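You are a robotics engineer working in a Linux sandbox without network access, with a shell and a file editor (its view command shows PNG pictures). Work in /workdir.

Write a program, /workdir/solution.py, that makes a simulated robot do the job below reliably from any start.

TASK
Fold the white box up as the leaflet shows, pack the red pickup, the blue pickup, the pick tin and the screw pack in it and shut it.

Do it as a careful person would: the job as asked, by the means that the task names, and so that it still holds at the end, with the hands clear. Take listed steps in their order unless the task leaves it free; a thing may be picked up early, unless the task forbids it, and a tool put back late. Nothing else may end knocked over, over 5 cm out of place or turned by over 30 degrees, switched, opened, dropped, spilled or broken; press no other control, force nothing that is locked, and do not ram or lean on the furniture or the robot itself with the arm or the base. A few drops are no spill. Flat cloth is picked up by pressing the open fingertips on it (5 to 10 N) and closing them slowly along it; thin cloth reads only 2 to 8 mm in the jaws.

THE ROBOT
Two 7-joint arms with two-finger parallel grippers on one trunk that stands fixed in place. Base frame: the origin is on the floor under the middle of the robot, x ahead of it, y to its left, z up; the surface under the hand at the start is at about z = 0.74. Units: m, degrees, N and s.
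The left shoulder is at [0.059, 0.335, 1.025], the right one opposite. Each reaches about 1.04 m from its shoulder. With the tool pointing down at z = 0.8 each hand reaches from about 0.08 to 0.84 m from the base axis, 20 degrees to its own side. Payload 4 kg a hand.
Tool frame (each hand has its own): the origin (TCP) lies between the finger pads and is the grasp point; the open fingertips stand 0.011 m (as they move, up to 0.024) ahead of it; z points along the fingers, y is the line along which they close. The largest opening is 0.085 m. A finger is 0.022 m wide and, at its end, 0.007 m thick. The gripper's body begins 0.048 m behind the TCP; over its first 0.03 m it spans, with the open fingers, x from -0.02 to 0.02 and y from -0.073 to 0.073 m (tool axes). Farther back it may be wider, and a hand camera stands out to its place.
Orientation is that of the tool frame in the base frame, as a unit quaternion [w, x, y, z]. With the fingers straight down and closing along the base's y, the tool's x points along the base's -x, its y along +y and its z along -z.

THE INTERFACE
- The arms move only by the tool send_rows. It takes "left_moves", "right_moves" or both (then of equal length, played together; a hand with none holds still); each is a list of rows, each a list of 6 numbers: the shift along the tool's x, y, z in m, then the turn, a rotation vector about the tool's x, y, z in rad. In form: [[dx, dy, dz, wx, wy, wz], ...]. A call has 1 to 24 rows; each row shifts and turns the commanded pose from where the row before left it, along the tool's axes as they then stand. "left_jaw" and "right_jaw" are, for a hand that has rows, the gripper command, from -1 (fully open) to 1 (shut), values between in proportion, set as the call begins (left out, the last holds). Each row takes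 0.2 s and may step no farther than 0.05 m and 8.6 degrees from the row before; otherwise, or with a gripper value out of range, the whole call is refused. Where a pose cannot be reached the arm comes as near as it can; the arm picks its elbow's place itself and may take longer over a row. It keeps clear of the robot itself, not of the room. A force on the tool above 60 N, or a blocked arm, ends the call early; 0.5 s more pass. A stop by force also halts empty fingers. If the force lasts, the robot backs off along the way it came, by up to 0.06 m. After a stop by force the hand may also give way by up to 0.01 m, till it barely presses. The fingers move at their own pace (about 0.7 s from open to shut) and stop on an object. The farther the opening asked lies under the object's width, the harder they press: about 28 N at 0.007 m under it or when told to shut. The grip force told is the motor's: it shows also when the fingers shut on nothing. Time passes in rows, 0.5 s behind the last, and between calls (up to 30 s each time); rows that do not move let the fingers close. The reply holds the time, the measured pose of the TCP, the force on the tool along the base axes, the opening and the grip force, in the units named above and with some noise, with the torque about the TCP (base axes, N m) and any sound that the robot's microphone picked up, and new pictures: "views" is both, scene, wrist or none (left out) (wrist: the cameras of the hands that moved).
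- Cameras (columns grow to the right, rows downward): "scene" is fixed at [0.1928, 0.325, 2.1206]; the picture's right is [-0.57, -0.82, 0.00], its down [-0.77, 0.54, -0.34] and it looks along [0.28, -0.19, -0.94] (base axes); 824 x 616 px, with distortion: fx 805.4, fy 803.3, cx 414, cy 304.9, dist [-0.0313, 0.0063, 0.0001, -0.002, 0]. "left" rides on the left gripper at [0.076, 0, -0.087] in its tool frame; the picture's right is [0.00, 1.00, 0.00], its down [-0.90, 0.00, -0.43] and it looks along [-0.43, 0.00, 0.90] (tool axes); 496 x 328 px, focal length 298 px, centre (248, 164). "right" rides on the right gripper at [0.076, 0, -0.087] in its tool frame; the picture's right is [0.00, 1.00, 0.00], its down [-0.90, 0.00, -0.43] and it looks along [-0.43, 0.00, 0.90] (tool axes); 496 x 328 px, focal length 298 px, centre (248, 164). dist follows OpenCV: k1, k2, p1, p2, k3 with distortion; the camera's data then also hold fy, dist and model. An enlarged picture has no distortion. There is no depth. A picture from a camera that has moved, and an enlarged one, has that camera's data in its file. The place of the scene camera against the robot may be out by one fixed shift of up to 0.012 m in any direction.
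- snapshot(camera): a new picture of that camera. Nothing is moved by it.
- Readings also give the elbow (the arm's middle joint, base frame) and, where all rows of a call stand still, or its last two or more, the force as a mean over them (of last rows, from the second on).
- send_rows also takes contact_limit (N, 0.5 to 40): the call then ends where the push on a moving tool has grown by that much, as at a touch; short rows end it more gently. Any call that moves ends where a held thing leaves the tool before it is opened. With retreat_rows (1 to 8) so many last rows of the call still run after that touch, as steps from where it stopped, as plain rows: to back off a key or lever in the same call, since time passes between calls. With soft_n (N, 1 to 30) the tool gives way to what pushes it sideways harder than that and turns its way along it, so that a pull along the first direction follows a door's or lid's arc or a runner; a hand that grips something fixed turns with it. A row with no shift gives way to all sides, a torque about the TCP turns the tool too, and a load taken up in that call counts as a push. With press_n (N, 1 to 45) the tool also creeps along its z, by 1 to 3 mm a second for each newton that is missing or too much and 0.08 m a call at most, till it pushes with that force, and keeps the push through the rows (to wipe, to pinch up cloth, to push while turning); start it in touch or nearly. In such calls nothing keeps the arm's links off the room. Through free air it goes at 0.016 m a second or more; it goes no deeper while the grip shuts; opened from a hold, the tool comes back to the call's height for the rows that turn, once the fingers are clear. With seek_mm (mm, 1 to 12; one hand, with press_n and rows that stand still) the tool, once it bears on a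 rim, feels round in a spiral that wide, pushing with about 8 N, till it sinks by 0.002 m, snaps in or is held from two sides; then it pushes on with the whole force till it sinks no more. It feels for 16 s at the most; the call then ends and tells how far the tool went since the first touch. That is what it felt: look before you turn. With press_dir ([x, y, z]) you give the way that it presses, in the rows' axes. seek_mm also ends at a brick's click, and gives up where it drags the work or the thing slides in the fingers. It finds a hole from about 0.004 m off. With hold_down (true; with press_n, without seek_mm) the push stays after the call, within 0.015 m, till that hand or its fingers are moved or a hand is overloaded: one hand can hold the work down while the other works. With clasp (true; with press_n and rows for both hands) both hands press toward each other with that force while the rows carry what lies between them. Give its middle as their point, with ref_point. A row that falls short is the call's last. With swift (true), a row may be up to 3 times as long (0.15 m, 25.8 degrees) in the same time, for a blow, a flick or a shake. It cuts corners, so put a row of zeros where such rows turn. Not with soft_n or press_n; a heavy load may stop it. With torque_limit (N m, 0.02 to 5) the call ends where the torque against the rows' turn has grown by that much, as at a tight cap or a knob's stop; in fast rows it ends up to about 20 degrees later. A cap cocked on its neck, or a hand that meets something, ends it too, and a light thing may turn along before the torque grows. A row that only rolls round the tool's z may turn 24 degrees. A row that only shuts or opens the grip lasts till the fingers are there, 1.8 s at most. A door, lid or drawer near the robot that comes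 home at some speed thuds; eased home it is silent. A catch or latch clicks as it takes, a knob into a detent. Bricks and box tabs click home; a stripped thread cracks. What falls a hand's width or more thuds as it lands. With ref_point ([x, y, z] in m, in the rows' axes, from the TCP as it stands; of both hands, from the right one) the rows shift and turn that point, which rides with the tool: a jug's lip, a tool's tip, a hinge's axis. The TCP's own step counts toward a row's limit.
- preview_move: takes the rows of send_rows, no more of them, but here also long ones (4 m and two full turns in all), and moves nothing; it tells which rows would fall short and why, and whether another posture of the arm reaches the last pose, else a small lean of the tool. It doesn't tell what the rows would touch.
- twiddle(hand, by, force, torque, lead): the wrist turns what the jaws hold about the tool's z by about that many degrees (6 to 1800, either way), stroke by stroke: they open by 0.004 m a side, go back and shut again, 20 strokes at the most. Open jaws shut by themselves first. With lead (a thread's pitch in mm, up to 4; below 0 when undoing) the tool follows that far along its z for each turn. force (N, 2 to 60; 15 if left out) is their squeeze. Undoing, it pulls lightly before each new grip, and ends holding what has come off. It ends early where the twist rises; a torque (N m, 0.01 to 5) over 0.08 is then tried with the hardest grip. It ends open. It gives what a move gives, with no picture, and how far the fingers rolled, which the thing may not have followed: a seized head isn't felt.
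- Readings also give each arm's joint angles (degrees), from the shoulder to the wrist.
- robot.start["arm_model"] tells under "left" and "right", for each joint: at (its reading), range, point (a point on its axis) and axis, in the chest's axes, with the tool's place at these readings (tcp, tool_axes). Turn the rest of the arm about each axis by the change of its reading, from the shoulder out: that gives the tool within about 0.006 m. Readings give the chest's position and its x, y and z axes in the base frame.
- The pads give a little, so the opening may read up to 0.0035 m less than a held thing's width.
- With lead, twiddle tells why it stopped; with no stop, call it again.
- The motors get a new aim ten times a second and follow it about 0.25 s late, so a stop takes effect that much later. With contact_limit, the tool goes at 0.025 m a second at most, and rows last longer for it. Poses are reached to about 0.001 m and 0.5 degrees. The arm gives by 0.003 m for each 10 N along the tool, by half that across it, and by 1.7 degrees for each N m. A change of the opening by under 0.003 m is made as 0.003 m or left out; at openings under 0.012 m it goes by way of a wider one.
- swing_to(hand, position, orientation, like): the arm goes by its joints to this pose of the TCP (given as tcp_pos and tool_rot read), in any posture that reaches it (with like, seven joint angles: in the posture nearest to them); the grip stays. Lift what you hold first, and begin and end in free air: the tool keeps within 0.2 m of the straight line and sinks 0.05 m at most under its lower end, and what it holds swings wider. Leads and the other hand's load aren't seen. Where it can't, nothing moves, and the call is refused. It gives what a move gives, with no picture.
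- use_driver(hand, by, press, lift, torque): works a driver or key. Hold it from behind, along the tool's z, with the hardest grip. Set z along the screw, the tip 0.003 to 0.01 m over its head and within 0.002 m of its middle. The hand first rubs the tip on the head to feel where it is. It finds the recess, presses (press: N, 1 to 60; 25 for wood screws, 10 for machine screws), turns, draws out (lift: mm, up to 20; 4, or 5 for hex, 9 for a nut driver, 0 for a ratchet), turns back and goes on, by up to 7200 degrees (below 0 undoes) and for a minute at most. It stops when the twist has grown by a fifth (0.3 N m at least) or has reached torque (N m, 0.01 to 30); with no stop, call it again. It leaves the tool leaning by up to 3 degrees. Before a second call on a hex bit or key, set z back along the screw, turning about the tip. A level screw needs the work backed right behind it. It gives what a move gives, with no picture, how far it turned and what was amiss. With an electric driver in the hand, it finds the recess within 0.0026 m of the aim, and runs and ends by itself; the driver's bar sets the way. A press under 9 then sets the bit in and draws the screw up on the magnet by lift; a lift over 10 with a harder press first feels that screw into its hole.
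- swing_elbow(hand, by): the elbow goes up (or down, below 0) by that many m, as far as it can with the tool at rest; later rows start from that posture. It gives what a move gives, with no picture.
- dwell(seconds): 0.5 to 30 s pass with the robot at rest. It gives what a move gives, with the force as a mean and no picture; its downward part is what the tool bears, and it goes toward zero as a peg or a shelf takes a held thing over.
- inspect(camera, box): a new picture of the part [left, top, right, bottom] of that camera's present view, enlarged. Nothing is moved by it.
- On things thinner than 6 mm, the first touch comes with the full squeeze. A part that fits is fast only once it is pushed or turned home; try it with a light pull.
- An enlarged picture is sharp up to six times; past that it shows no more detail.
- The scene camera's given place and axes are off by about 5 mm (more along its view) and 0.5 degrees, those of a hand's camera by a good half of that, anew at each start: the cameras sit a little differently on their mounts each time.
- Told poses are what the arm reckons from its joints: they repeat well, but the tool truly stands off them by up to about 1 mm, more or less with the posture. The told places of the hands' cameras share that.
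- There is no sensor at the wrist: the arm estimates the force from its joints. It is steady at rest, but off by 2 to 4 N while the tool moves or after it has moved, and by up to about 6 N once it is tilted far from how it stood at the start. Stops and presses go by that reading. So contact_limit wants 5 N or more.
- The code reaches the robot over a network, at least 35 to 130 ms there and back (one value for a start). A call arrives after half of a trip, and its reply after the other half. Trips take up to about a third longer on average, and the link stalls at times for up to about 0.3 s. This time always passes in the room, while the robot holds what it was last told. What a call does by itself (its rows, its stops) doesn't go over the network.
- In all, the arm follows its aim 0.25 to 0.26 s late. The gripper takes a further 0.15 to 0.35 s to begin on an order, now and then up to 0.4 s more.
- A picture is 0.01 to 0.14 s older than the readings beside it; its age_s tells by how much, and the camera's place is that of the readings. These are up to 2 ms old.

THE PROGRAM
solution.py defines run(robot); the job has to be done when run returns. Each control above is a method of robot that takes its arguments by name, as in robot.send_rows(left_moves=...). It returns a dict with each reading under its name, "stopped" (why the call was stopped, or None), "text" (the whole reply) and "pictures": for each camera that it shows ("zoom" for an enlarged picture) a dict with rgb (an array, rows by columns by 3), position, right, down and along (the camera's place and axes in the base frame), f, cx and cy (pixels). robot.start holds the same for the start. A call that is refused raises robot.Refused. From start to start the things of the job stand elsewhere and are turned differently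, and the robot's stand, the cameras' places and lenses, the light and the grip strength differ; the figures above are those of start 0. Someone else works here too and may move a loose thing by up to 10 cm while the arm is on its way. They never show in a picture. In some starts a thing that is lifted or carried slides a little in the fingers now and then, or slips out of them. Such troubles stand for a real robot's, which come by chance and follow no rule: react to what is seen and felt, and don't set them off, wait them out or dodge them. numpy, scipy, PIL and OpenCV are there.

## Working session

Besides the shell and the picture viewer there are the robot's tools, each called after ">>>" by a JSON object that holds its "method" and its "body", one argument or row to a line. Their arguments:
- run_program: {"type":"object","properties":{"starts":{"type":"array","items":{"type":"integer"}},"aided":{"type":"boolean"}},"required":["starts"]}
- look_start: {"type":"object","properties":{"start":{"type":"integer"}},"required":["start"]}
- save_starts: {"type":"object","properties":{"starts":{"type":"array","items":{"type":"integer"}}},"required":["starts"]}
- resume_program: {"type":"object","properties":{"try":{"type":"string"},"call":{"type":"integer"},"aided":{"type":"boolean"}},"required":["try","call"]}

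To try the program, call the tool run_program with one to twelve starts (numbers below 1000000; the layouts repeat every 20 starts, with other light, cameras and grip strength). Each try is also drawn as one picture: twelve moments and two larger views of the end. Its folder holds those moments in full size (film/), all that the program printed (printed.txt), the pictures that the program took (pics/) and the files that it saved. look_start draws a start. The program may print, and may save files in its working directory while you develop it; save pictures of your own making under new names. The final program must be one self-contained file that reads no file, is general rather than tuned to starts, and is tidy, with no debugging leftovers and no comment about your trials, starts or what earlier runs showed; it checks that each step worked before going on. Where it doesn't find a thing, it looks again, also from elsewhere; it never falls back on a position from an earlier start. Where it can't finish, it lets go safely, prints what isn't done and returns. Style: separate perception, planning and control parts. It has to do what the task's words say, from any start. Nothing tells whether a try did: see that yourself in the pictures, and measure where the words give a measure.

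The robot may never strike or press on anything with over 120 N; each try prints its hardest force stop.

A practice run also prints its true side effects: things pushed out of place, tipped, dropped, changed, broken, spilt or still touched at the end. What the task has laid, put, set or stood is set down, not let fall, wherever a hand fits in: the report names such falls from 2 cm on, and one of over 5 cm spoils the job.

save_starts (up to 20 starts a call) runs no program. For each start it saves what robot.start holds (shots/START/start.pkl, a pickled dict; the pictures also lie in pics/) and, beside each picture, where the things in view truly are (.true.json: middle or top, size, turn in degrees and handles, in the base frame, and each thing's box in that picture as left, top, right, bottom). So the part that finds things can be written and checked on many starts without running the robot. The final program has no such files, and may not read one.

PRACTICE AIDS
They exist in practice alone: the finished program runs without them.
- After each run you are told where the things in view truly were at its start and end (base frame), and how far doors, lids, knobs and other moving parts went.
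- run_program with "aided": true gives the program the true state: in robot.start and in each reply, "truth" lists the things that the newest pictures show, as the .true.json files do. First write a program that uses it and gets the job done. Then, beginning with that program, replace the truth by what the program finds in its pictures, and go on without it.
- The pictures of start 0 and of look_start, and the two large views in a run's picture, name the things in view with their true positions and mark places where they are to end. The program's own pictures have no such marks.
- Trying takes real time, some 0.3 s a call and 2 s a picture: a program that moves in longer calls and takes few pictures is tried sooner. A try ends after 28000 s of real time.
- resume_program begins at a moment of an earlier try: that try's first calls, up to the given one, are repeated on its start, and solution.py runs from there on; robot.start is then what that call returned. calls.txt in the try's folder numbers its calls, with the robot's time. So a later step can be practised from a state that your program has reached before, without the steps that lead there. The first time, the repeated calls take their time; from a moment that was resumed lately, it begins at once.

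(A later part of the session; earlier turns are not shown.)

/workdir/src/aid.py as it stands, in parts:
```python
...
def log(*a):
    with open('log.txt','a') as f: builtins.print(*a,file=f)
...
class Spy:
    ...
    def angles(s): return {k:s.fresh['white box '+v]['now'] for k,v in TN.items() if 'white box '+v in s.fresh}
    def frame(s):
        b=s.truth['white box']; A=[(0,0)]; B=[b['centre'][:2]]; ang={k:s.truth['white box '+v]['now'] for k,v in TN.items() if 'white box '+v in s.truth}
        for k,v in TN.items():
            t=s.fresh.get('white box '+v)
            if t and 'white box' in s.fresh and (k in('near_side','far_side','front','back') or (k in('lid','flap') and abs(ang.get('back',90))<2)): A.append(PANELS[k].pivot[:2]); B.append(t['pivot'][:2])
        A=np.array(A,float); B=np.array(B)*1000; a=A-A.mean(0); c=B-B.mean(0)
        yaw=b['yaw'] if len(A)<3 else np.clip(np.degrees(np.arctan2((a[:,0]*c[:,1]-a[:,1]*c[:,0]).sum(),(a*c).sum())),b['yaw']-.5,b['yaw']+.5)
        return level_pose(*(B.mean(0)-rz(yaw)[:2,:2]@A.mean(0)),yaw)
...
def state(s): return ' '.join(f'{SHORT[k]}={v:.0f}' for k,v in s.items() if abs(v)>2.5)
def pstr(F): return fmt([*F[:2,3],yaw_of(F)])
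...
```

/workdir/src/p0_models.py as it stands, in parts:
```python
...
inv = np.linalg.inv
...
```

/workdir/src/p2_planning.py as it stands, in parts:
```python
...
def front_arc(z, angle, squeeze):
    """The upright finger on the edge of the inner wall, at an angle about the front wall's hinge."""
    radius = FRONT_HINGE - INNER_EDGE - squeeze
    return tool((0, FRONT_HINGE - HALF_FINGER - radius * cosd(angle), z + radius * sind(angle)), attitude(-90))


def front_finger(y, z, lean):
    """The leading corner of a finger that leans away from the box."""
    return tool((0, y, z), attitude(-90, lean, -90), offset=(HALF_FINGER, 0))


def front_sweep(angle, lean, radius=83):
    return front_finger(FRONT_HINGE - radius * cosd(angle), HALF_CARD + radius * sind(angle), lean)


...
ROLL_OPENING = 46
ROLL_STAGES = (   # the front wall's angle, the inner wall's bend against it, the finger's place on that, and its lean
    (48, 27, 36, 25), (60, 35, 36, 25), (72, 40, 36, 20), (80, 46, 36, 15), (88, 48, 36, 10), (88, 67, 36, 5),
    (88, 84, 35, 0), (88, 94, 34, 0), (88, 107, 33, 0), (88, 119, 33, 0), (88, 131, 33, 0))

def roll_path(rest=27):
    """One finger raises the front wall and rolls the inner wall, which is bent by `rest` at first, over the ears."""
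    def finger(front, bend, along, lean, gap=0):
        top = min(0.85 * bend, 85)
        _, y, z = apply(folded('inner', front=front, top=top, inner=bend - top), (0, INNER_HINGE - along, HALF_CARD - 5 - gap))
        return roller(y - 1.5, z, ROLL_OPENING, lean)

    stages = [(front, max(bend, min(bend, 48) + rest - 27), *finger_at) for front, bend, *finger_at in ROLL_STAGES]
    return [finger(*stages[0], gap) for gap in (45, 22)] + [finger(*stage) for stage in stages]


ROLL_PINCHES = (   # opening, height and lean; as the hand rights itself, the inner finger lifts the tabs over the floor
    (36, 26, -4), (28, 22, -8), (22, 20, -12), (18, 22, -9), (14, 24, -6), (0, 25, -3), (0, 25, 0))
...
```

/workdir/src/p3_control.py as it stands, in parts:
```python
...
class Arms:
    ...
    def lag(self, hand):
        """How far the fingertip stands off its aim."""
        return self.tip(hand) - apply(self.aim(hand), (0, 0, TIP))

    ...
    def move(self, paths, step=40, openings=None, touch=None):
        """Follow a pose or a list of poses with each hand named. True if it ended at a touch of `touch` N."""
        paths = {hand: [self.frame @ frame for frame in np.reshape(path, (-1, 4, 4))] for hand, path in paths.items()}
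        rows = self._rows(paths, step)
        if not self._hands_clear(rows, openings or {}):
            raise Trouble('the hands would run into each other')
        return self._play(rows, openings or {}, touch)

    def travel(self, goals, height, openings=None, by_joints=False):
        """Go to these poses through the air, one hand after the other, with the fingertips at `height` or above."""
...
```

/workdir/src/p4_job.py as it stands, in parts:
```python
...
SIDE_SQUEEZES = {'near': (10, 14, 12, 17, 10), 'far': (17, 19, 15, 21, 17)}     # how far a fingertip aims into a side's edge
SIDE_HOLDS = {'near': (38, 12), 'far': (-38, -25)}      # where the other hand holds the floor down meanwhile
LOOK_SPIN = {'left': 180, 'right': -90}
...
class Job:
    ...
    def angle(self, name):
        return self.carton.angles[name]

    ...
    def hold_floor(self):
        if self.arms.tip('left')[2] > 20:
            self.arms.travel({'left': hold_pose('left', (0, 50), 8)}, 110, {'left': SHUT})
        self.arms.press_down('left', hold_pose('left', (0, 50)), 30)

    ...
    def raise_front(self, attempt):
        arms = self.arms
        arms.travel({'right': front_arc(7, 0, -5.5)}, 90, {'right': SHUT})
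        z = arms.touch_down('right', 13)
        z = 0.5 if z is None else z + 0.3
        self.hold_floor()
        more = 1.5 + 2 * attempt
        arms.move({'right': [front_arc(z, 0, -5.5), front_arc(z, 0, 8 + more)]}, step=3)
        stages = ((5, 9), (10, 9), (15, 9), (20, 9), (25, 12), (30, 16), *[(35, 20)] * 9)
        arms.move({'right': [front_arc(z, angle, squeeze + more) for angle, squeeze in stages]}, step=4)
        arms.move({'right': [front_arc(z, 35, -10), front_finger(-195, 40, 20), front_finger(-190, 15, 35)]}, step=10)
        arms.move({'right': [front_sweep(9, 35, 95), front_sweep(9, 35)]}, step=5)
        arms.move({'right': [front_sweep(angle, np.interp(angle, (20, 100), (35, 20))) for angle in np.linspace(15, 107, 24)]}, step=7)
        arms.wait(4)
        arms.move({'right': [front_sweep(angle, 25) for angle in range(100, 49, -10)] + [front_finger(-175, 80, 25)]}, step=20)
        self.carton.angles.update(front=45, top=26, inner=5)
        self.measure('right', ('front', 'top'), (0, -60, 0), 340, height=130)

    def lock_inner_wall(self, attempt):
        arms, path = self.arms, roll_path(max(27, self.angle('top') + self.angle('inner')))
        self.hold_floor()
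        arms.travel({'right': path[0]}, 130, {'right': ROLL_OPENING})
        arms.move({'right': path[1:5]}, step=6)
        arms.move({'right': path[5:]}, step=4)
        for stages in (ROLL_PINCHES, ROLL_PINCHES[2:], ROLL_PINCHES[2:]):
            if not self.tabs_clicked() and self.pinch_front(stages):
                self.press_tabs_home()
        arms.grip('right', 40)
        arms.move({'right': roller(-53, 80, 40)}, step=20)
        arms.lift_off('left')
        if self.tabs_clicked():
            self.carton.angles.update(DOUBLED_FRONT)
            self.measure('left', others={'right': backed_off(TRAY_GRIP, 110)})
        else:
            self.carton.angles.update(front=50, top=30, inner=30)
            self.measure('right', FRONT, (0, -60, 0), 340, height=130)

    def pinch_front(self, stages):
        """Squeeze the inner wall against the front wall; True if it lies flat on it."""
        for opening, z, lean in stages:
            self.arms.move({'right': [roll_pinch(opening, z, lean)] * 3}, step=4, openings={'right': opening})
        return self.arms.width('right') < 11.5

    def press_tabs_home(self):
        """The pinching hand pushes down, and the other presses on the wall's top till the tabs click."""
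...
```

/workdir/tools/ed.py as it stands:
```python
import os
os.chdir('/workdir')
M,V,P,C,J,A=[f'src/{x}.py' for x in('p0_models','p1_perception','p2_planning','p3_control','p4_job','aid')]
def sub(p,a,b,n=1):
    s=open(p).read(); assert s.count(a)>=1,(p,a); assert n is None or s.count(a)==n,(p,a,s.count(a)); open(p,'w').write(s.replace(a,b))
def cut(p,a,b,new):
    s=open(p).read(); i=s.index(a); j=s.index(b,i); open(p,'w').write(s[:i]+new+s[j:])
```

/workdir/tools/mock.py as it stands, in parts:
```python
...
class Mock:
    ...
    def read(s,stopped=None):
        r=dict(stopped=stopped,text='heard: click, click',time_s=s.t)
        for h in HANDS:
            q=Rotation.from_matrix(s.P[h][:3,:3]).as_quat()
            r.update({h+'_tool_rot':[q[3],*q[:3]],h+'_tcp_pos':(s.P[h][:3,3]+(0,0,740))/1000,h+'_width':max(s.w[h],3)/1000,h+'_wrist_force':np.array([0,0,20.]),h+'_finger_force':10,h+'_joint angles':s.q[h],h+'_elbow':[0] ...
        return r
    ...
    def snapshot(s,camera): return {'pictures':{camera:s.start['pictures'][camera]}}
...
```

```bash
cd /workdir; ./ps last . 150 | head -50
```

```text
STEP 4 raise the front wall and lock the inner wall call 180 t=415 real=0
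181 lock_inner_wall:1828 l [1 50 9] e[1 1 7] F[-5 2 18] w0 ns=73 fs=74 nfe=77 ffe=77 fr=42
182 lock_inner_wall:1828 l [1 50 9] e[1 1 11] F[-7 3 26] w0 
183 lock_inner_wall:1828 l [1 50 9] e[1 1 13] F[-8 4 29] w0 
184 lock_inner_wall:1829 r [-41 -188 53] e[-2 1 0] F[2 -2 -0] w46 top=6 in=30
185 lock_inner_wall:1830 r [-41 -101 74] e[-1 1 1] F[3 -5 -0] w46 nfe=83 ffe=83 fr=72 top=9 in=38
186 lock_inner_wall:1831 r [-39 -67 32] e[0 3 5] F[-0 -2 9] w48 g4 ns=77 fs=77 nfe=87 ffe=87 fr=80 top=14 in=78
188 pinch_front:1848 r [-38 -61 30] e[1 2 7] F[0 -6 7] w40 g6 nfe=106 ffe=106 fr=93 in=70
188 pinch_front:1848 r [-38 -61 30] e[1 2 7] F[0 -6 7] w40 g6 
189 pinch_front:1848 r [-38 -64 31] e[1 5 11] F[2 -3 6] w37 g16 ffe=104 top=9 in=79
190 pinch_front:1848 r [-38 -67 31] e[1 7 12] F[1 -1 10] w36 g20 nfe=101 in=83
191 pinch_front:1848 r [-38 -69 32] e[1 5 12] F[2 -3 10] w33 g16 nfe=99 ffe=89 fr=89
192 pinch_front:1848 r [-38 -71 32] e[1 4 11] F[1 -2 9] w33 g15 nfe=89
193 pinch_front:1848 r [-38 -70 32] e[1 5 10] F[1 -2 8] w33 g15 
194 pinch_front:1848 r [-38 -69 32] e[1 5 11] F[1 -3 9] w33 g16 in=79
195 pinch_front:1848 r [-38 -69 32] e[1 5 13] F[-1 -7 11] w33 g16 nfe=92 ffe=92 top=13 in=84
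196 pinch_front:1848 r [-38 -69 32] e[1 5 12] F[0 -3 10] w33 g15 
197 pinch_front:1848 r [-38 -71 32] e[1 4 10] F[-0 -3 9] w33 g15 nfe=89 ffe=89
198 pinch_front:1848 r [-38 -70 32] e[1 5 11] F[-0 -3 9] w33 g15 
199 pinch_front:1848 r [-38 -69 33] e[1 5 11] F[1 -2 9] w33 g15 top=10 in=79
201 pinch_front:1848 r [-39 -70 31] e[1 4 12] F[-0 -2 16] w33 g15 top=14 in=85
201 pinch_front:1848 r [-39 -70 31] e[1 4 12] F[-0 -2 16] w33 g15 
202 pinch_front:1848 r [-38 -72 30] e[1 3 10] F[-0 -1 14] w34 g16 
203 pinch_front:1848 r [-39 -73 30] e[1 3 9] F[1 -1 13] w34 g16 fr=84
204 pinch_front:1848 r [-39 -73 30] e[1 2 8] F[-0 -2 14] w34 g16 
205 pinch_front:1848 r [-39 -73 30] e[1 1 9] F[-1 -2 12] w34 g17 top=10
206 lock_inner_wall:1835 r [-38 -72 33] e[1 2 12] F[1 -3 4] w44 fr=88 in=72
207 lock_inner_wall:1836 r [-39 -76 75] e[1 -0 1] F[3 -2 -0] w41 nfe=85 ffe=85 fr=71 top=8 in=59
208 lock_inner_wall:1837 l [2 50 54] e[-0 0 -1] F[-1 -0 -0] w0 
209 lock_inner_wall:1843 r [-0 -81 207] e[-1 -1 0] F[3 -3 -0] w85 nfe=78 ffe=79 fr=52 in=50
 FIT 211_lock_inner_wall moved [0 16 -1] fr=49 top=29 in=30 err [0 -1 0] true ns=78 fs=79 nfe=78 ffe=79 fr=52 top=6 in=50
212 lock_inner_wall:1828 l [1 34 110] e[0 1 1] F[-0 -0 -1] w0 
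214 lock_inner_wall:1828 l [-0 50 17] e[-0 0 0] F[0 -2 1] w0 
215 lock_inner_wall:1828 l [-0 50 9] e[-0 0 7] F[-3 -1 14] w0 
216 lock_inner_wall:1828 l [-0 50 9] e[-0 0 14] F[-6 0 28] w0 
217 lock_inner_wall:1828 l [-0 50 9] e[-0 0 15] F[-6 0 30] w0 
218 lock_inner_wall:1829 r [-39 -168 77] e[1 -0 0] F[3 -1 0] w46 
219 lock_inner_wall:1830 r [-40 -85 63] e[0 -1 0] F[4 -4 1] w46 nfe=85 ffe=85 fr=75 in=63
220 lock_inner_wall:1831 r [-39 -59 42] e[0 11 15] F[1 8 15] w48 g7 ns=81 fs=80 nfe=90 ffe=89 fr=87 in=98
221 pinch_front:1848 r [-39 -60 30] e[0 3 7] F[3 -0 10] w38 g4 ns=84 fs=84 fr=90 top=20 in=115
222 pinch_front:1848 r [-40 -65 29] e[0 4 9] F[3 -0 10] w28 top=27
223 pinch_front:1848 r [-39 -70 26] e[0 4 7] F[1 1 9] w23 g5 top=35 in=122
224 pinch_front:1848 r [-39 -70 24] e[1 5 4] F[4 3 5] w19 g5 ns=87 fs=87 top=40
225 pinch_front:1848 r [-39 -71 23] e[0 4 1] F[3 4 0] w15 g7 top=47
226 pinch_front:1848 r [-39 -73 22] e[0 2 0] F[3 1 -0] w10 g37 top=57
227 pinch_front:1848 r [-39 -73 22] e[0 1 1] F[5 3 -0] w9 g36 
228 press_tabs_home:1854 r [-39 -73 22] e[0 1 18] F[-3 -6 26] w9 g37 
229 press_tabs_home:1858 l [-0 49 39] e[-1 -1 0] F[0 -1 -1] w0 top=60 in=120
230 press_tabs_home:1859 l [66 -70 61] e[1 0 -1] F[1 -1 -0] w0 | ARMS186 
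231 press_tabs_home:1862 l [66 -70 53] e[1 0 11] F[-6 1 19] w0 | ARMS188 
```

```bash
cd /workdir; cat > dev/x2.py <<'E'
def experiment(self):
    arms, path = self.arms, roll_path(max(27, self.angle('top') + self.angle('inner')))
    self.hold_floor()
    arms.travel({'right': path[0]}, 130, {'right': ROLL_OPENING})
    arms.move({'right': path[1:5]}, step=6)
    for i,p in enumerate(path[5:]):
        arms.move({'right': p}, step=4)
        r=self.robot.snapshot(camera='right'); cv2.imwrite(f'r{i}.png',r['pictures']['right']['rgb'][...,::-1])
        log('   ',state(self.robot.angles()),pstr(inv(arms.frame)@self.robot.frame()))
    r=self.robot.snapshot(camera='left'); cv2.imwrite(f'l.png',r['pictures']['left']['rgb'][...,::-1])
E
./mk at=089.47:180 last=4 exp=dev/x2.py
```

```text
resume 089_start47 call 180
```

>>> {"method": "resume_program", "body": {
  "try": "089_start47",
  "call": 180,
  "aided": true
}}

```text
start 47: the program ran to its end; ended at 438 s after 23 calls; force stops 0; side effects: order box is still touched; order box inner is still touched; picture: runs/091_start47/film.png
truly, at the start (base frame, m): white box middle [0.539, 0.189, 0.741], turned 7.0 degrees; red pickup middle [0.572, -0.117, 0.75], turned 95.0 degrees; white box inside top [0.539, 0.191, 0.743], turned 7.0 degrees; blue pickup middle [0.49, -0.074, 0.75], turned 50.0 degrees; pick tin middle [0.669, -0.053, 0.749], turned 131.0 degrees; screw pack middle [0.779, -0.075, 0.749], turned -13.0 degrees; cream dome knob middle [0.51, -0.225, 0.749], turned 90.0 degrees; cream dome knob middle [0.58, -0.225, 0.749], turned 90.0 degrees; control pot middle [0.489, -0.291, 0.756], turned -82.0 degrees; control pot middle [0.559, -0.288, 0.756], turned -102.0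 degrees; cream dome knob middle [0.65, -0.225, 0.749], turned 90.0 degrees; control pot middle [0.629, -0.29, 0.756], turned -85.0 degrees; white box back wall middle [0.528, 0.289, 0.741], turned to -0.0 degrees (shut 90.0, open 0.0); white box left side middle [0.43, 0.177, 0.741], turned to 0.0 degrees (shut 90.0, open 0.0); white box left back ear middle [0.418, 0.276, 0.741], turned to 0.0 degrees (shut 90.0, open 0.0); white box front wall middle [0.551, 0.089, 0.741], turned to -0.0 degrees (shut 90.0, open 0.0)
truly, at the end (base frame, m): white box middle [0.55, 0.186, 0.741], turned 1.0 degrees; red pickup middle [0.572, -0.117, 0.75], turned 95.0 degrees; white box inside top [0.55, 0.188, 0.743], turned 1.0 degrees; blue pickup middle [0.49, -0.074, 0.75], turned 50.0 degrees; pick tin middle [0.669, -0.053, 0.749], turned 131.0 degrees; screw pack middle [0.779, -0.075, 0.749], turned -13.0 degrees; white box left front ear middle [0.489, 0.11, 0.771], turned to 86.8 degrees (shut 90.0, open 0.0); white box inner wall middle [0.552, 0.125, 0.797], turned to 82.5 degrees (shut 90.0, open 0.0); white box wall top middle [0.552, 0.101, 0.792], turned to 14.3 degrees (shut 90.0, open 0.0); white box back wall middle [0.548, 0.287, 0.742], turned to 0.0 degrees (shut 90.0, open 0.0); white box front wall middle [0.552, 0.105, 0.765], turned to 79.2 degrees (shut 90.0, open 0.0); white box left side middle [0.459, 0.184, 0.765], turned to 78.4 degrees (shut 90.0, open 0.0); white box right back ear middle [0.64, 0.289, 0.765], turned to -1.0 degrees (shut 90.0, open 0.0); white box left back ear middle [0.456, 0.285, 0.765], turned to -1.3 degrees (shut 90.0, open 0.0); white box right side middle [0.642, 0.188, 0.765], turned to 78.4 degrees (shut 90.0, open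 0.0); white box lid middle [0.546, 0.383, 0.742], turned to -0.1 degrees (shut 90.0, open 0.0)
truly, parts that move: white box back wall turns from 90 (shut) to 0 (open) degrees: -0 at the start, -0 to -0 on the way, 0 at the end; white box left side turns from 90 (shut) to 0 (open) degrees: 0 at the start, 0 to 78.4 on the way, 78.4 at the end; white box left back ear turns from 90 (shut) to 0 (open) degrees: 0 at the start, -1.3 to 0 on the way, -1.3 at the end; white box front wall turns from 90 (shut) to 0 (open) degrees: -0 at the start, -0 to 92.8 on the way, 79.2 at the end; white box right back ear turns from 90 (shut) to 0 (open) degrees: -1 at the start, -1 to -1 on the way, -1 at the end; white box right side turns from 90 (shut) to 0 (open) degrees: 74 at the start, 73.5 to 78.4 on the way, 78.4 at the end; white box lid turns from 90 (shut) to 0 (open) degrees: -0.1 at the start, -0.1 to -0.1 on the way, -0.1 at the end; white box right front ear turns from 90 (shut) to 0 (open) degrees: 76.8 at the start, 76.8 to 86.7 on the way, 86.7 at the end
DONE
```

```bash
cd /workdir; ./ps last . 150 | tail -22; python3 - <<'E'
import cv2,numpy as np,glob
d=sorted(glob.glob('runs/09*'))[-1]
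im=[cv2.imread(f'{d}/r{i}.png') for i in (1,2,3,5,7)]+[cv2.imread(f'{d}/l.png')]
cv2.imwrite('/tmp/a.jpg',np.vstack([np.hstack(im[:3]),np.hstack(im[3:])]))
E
```

```text
182 l [1 50 9] e[1 1 11] F[-7 3 26] w0 
183 l [1 50 9] e[1 1 13] F[-8 4 30] w0 
184 r [-41 -187 53] e[-1 2 0] F[1 -3 -0] w46 top=6
185 r [-41 -100 74] e[-1 1 0] F[2 -4 -0] w46 nfe=84 ffe=84 fr=73 top=9 in=37
186 r [-40 -85 73] e[-1 1 1] F[2 -4 0] w46 nfe=87 ffe=87 fr=81 in=42
 ns=73 fs=74 nfe=87 fr=81 top=11 in=42 [0 0 -0]
188 r [-40 -74 71] e[-1 1 1] F[2 -5 1] w46 nfe=92 fr=88 in=44
 ns=73 fs=74 nfe=92 fr=88 top=11 in=44 [0 0 -0]
190 r [-40 -67 67] e[-1 2 3] F[1 -5 5] w46 nfe=100 fr=93 top=12 in=50
 ns=74 fs=75 nfe=100 fr=93 top=12 in=50 [0 0 -0]
192 r [-40 -62 62] e[-1 3 6] F[2 -2 8] w47 in=60
 ns=76 fs=76 nfe=102 fr=93 top=14 in=60 [0 0 -0]
194 r [-40 -58 58] e[-1 6 10] F[1 0 12] w48 g3 ns=76 in=63
 ns=76 fs=76 nfe=102 fr=93 top=14 in=64 [0 0 -0]
196 r [-40 -57 53] e[-1 9 13] F[0 3 15] w49 g6 fs=77 in=72
 ns=77 fs=77 nfe=98 fr=90 top=12 in=73 [0 0 -0]
198 r [-39 -64 40] e[1 4 6] F[3 -2 8] w49 g4 nfe=88 fr=82 in=82
 ns=78 fs=78 nfe=88 fr=82 top=12 in=82 [0 0 -0]
201 r [-40 -68 28] e[-0 2 1] F[3 -0 6] w50 fr=79
201 r [-40 -68 28] e[-0 2 1] F[3 -0 6] w50 
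 ns=78 fs=78 nfe=87 fr=79 top=14 in=82 [0 -0 -0]
END call 203 t=438 real=34 ns=78 fs=78 nfe=87 fr=79 top=14 in=82
```

View /tmp/a.jpg

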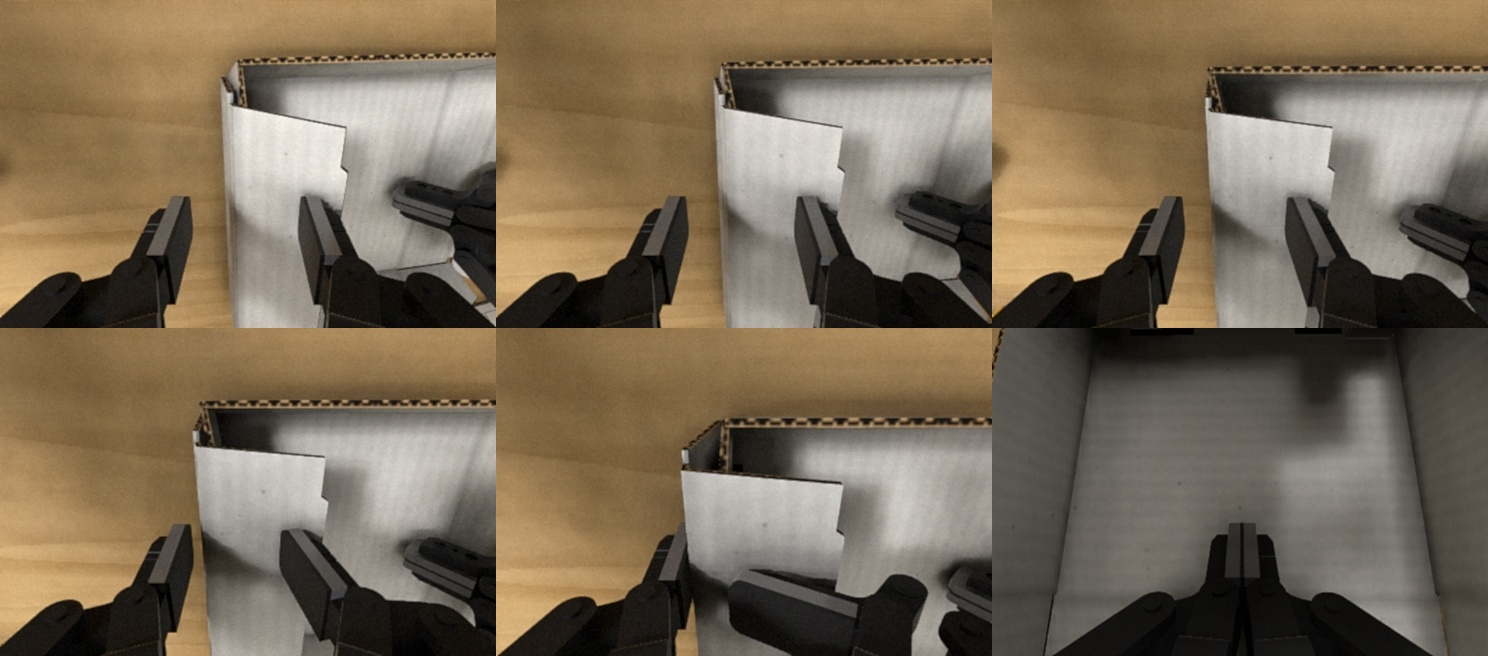

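```bash
cd /workdir; python3 - <<'E'
exec(open('tools/ed.py').read())
cut(P,"    (48, 27, 36, 25)","\n\n\ndef roll_path",'''    (48, 27, 38, 25), (60, 35, 38, 25), (72, 40, 38, 20), (80, 46, 38, 18), (87, 48, 38, 16), (87, 67, 38, 16),
    (87, 84, 37, 16), (87, 94, 36, 16), (87, 107, 35, 16), (88, 119, 35, 14), (88, 131, 35, 10))''')
E
cat > dev/x2.py <<'E'
def experiment(self):
    arms, path = self.arms, roll_path(max(27, self.angle('top') + self.angle('inner')))
    self.hold_floor()
    arms.travel({'right': path[0]}, 130, {'right': ROLL_OPENING})
    arms.move({'right': path[1:5]}, step=6)
    for i,p in enumerate(path[5:]):
        arms.move({'right': p}, step=4)
        r=self.robot.snapshot(camera='right'); cv2.imwrite(f'r{i}.png',r['pictures']['right']['rgb'][...,::-1])
    if self.pinch_front(ROLL_PINCHES): self.press_tabs_home()
E
./mk at=089.47:180 last=4 exp=dev/x2.py
```

```text
resume 089_start47 call 180
```

>>> {"method": "resume_program", "body": {
  "try": "089_start47",
  "call": 180,
  "aided": true
}}

```text
start 47: the program ran to its end; ended at 468 s after 41 calls; force stops 0; side effects: order box front is still touched; order box inner is still touched; picture: runs/092_start47/film.png
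truly, at the start (base frame, m): white box middle [0.539, 0.189, 0.741], turned 7.0 degrees; red pickup middle [0.572, -0.117, 0.75], turned 95.0 degrees; white box inside top [0.539, 0.191, 0.743], turned 7.0 degrees; blue pickup middle [0.49, -0.074, 0.75], turned 50.0 degrees; pick tin middle [0.669, -0.053, 0.749], turned 131.0 degrees; screw pack middle [0.779, -0.075, 0.749], turned -13.0 degrees; cream dome knob middle [0.51, -0.225, 0.749], turned 90.0 degrees; cream dome knob middle [0.58, -0.225, 0.749], turned 90.0 degrees; control pot middle [0.489, -0.291, 0.756], turned -82.0 degrees; control pot middle [0.559, -0.288, 0.756], turned -102.0 degrees; cream dome knob middle [0.65, -0.225, 0.749], turned 90.0 degrees; control pot middle [0.629, -0.29, 0.756], turned -85.0 degrees; white box back wall middle [0.528, 0.289, 0.741], turned to -0.0 degrees (shut 90.0, open 0.0); white box left side middle [0.43, 0.177, 0.741], turned to 0.0 degrees (shut 90.0, open 0.0); white box left back ear middle [0.418, 0.276, 0.741], turned to 0.0 degrees (shut 90.0, open 0.0); white box front wall middle [0.551, 0.089, 0.741], turned to -0.0 degrees (shut 90.0, open 0.0)
truly, at the end (base frame, m): white box middle [0.551, 0.185, 0.744], turned 2.0 degrees; red pickup middle [0.572, -0.117, 0.75], turned 95.0 degrees; white box inside top [0.551, 0.187, 0.745], turned 2.0 degrees; blue pickup middle [0.49, -0.074, 0.75], turned 50.0 degrees; pick tin middle [0.669, -0.053, 0.749], turned 131.0 degrees; screw pack middle [0.779, -0.075, 0.749], turned -13.0 degrees; white box left front ear middle [0.495, 0.11, 0.769], turned to 89.6 degrees (shut 90.0, open 0.0); white box wall top middle [0.553, 0.112, 0.793], turned to 82.7 degrees (shut 90.0, open 0.0); white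 box inner wall middle [0.553, 0.115, 0.769], turned to 97.8 degrees (shut 90.0, open 0.0); white box front wall middle [0.553, 0.109, 0.768], turned to 89.7 degrees (shut 90.0, open 0.0); white box right side middle [0.638, 0.188, 0.767], turned to 88.9 degrees (shut 90.0, open 0.0); white box left side middle [0.464, 0.183, 0.768], turned to 88.9 degrees (shut 90.0, open 0.0); white box right back ear middle [0.636, 0.288, 0.766], turned to -1.0 degrees (shut 90.0, open 0.0); white box back wall middle [0.548, 0.286, 0.743], turned to 0.2 degrees (shut 90.0, open 0.0); white box left back ear middle [0.461, 0.283, 0.767], turned to -1.3 degrees (shut 90.0, open 0.0); white box right lid wing middle [0.646, 0.387, 0.742], turned to 0.1 degrees (shut 90.0, open 0.0)
truly, parts that move: white box back wall turns from 90 (shut) to 0 (open) degrees: -0 at the start, -0.4 to 0.6 on the way, 0.2 at the end; white box left side turns from 90 (shut) to 0 (open) degrees: 0 at the start, 0 to 88.9 on the way, 88.9 at the end; white box left back ear turns from 90 (shut) to 0 (open) degrees: 0 at the start, -1.3 to 0 on the way, -1.3 at the end; white box front wall turns from 90 (shut) to 0 (open) degrees: -0 at the start, -0 to 93 on the way, 89.7 at the end; white box right back ear turns from 90 (shut) to 0 (open) degrees: -1 at the start, -1 to -1 on the way, -1 at the end; white box right side turns from 90 (shut) to 0 (open) degrees: 74 at the start, 73.5 to 88.9 on the way, 88.9 at the end; white box lid turns from 90 (shut) to 0 (open) degrees: -0.1 at the start, -0.1 to -0 on the way, -0 at the end; white box right front ear turns from 90 (shut) to 0 (open) degrees: 76.8 at the start, 76.8 to 86.7 on the way, 86.7 at the end
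DONE
```

```bash
cd /workdir; ./ps last . 150 | tail -28; cat > /tmp/s.py <<'E'
import cv2,numpy as np,glob
d=sorted(glob.glob('runs/[01]*'))[-1]
im=[cv2.imread(f'{d}/r{i}.png')[100:,100:400] for i in (2,3,4,5,6,7)]
cv2.imwrite('/tmp/a.jpg',np.vstack([np.hstack(im[:3]),np.hstack(im[3:])]))
E
python3 /tmp/s.py
```

```text
188 r [-40 -73 71] e[-1 1 1] F[1 -4 2] w46 nfe=91 fr=88 in=44
190 r [-40 -64 63] e[-1 2 2] F[1 -4 4] w46 nfe=99 fr=92 top=13 in=51
192 r [-40 -59 56] e[-0 3 7] F[1 -5 10] w47 nfe=102 in=59
194 r [-40 -56 53] e[-0 5 11] F[-1 -3 13] w48 g4 ns=76 in=63
196 r [-40 -54 49] e[-0 8 15] F[-1 -2 19] w48 g6 fs=77 in=70
198 r [-40 -52 44] e[-0 11 18] F[-0 1 22] w50 g9 ns=79 in=79
200 r [-40 -53 43] e[-0 14 22] F[1 3 24] w50 g10 in=82
202 pinch_front:1848 r [-40 -57 47] e[-0 6 25] F[-7 -8 34] w37 g19 ns=82 fs=82 top=10 in=93
205 pinch_front:1848 r [-39 -69 21] e[1 -0 1] F[1 -3 2] w29 ns=87 fs=87 nfe=90 top=25 in=126
205 pinch_front:1848 r [-39 -69 21] e[1 -0 1] F[1 -3 2] w29 
205 pinch_front:1848 r [-39 -69 21] e[1 -0 1] F[1 -3 2] w29 
206 pinch_front:1848 r [-39 -74 22] e[1 -0 3] F[-1 -4 5] w24 g12 top=34
207 pinch_front:1848 r [-38 -75 23] e[1 -1 3] F[-0 -2 5] w20 g11 top=40
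208 pinch_front:1848 r [-39 -76 23] e[1 -1 1] F[1 -1 3] w16 g8 top=46 in=123
209 pinch_front:1848 r [-38 -75 23] e[1 -0 2] F[0 -4 3] w9 g37 top=57
210 pinch_front:1848 r [-40 -74 22] e[-0 -0 0] F[2 -1 0] w9 g37 
211 press_tabs_home:1854 r [-40 -74 21] e[-0 -1 18] F[-7 -11 27] w9 g37 
212 press_tabs_home:1858 l [2 49 55] e[-0 -0 0] F[1 -2 -1] w0 in=120
213 press_tabs_home:1859 l [66 -72 61] e[1 0 -1] F[-0 -1 -2] w0 | ARMS187 top=60
214 press_tabs_home:1862 l [66 -71 53] e[0 0 12] F[-7 3 17] w0 | ARMS188 
215 press_tabs_home:1862 l [66 -72 53] e[0 0 16] F[-9 4 24] w0 | ARMS189 
216 press_tabs_home:1862 l [66 -71 53] e[1 0 20] F[-9 4 29] w0 | ARMS191 
217 press_tabs_home:1862 l [66 -71 53] e[1 0 23] F[-11 6 34] w0 | ARMS192 top=63 in=117
218 press_tabs_home:1862 l [67 -70 51] e[1 1 25] F[-12 7 37] w0 | ARMS193 top=76 in=104
219 press_tabs_home:1862 l [67 -71 51] e[2 1 29] F[-14 9 43] w0 | ARMS194 heard: click, click top=82 in=98
220 press_tabs_home:1863 l [66 7 80] e[0 -0 0] F[-1 -1 -0] w0 
221 press_tabs_home:1864 r [-40 -74 22] e[-0 -1 0] F[2 -3 -1] w10 g38 
END call 221 t=468 real=82 ns=89 fs=89 nfe=90 fr=90 top=83 in=98
```

View /tmp/a.jpg

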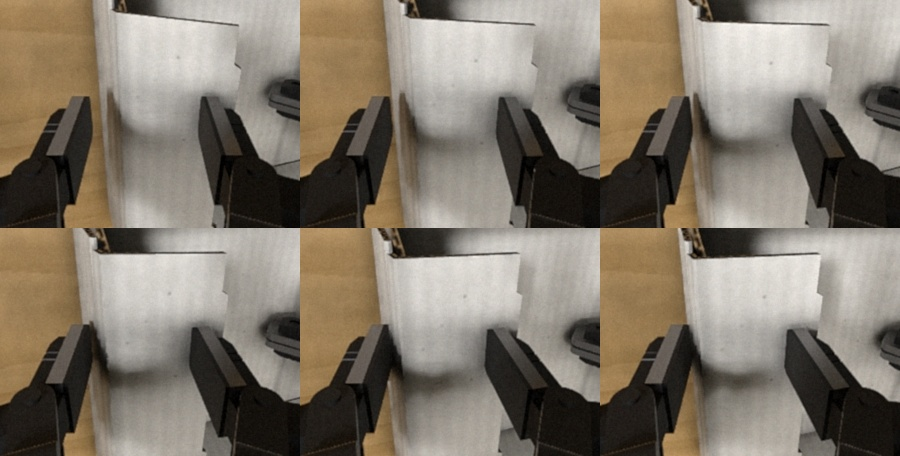

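```bash
cd /workdir; python3 - <<'E'
exec(open('tools/ed.py').read())
cut(J,"        more = 1.5 + 2 * attempt\n","        arms.move({'right': [front_sweep(9, 35, 95)",'''        self.crease_wall_top(z)
        arms.move({'right': [front_finger(-195, 40, 20), front_finger(-190, 15, 35)]}, step=10)
''')
sub(J,"    def lock_inner_wall(self, attempt):",'''    def crease_wall_top(self, z):
        """Push a fingertip against the edge of the flat inner wall and lift it by friction; again if the edge slips off."""
        arms = self.arms
        for squeeze in FRONT_SQUEEZES:
            arms.move({'right': [front_arc(z, 0, -5.5), front_arc(z, 0, squeeze)]}, step=3)
            slack = squeeze + arms.lag('right')[1]
            if slack > squeeze - 3:
                break
            arms.move({'right': [front_arc(z, angle, depth + slack) for angle, depth in FRONT_LIFT]}, step=4)
            if arms.lag('right')[1] < -2.5:
                arms.move({'right': [front_arc(z, angle, depth + slack) for angle, depth in FRONT_CREASE]}, step=4)
                arms.move({'right': front_arc(z, 35, -10)}, step=10)
                return
            arms.move({'right': [front_arc(z, 16, -12), front_arc(z + 3, 0, -8)]}, step=10)
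        arms.move({'right': front_arc(z, 0, -15)}, step=10)

    def lock_inner_wall(self, attempt):''')
sub(J,"SIDE_HOLDS =","FRONT_SQUEEZES = (9.5, 8, 11, 9, 12)\nSIDE_HOLDS =")
sub(P,"def front_finger(",'''# Angles and squeezes for `front_arc`. With a light squeeze the fold at the wall's top gives first, not the one next to it.
FRONT_LIFT = ((4, 9.5), (8, 9), (12, 8.5), (15, 8.5), (15, 8.5))
FRONT_CREASE = ((20, 8.5), (25, 10.5), (30, 15), *[(35, 21)] * 9)


def front_finger(''')
sub(P,"(87, 48, 38, 16), (87, 67, 38, 16),\n    (87, 84, 37, 16), (87, 94, 36, 16), (87, 107, 35, 16)","(87, 48, 38, 16), (86, 67, 38, 16),\n    (86, 84, 37, 16), (86, 94, 36, 16), (87, 107, 35, 16)")
E
./mk last=4
```

```text
(no output)
```

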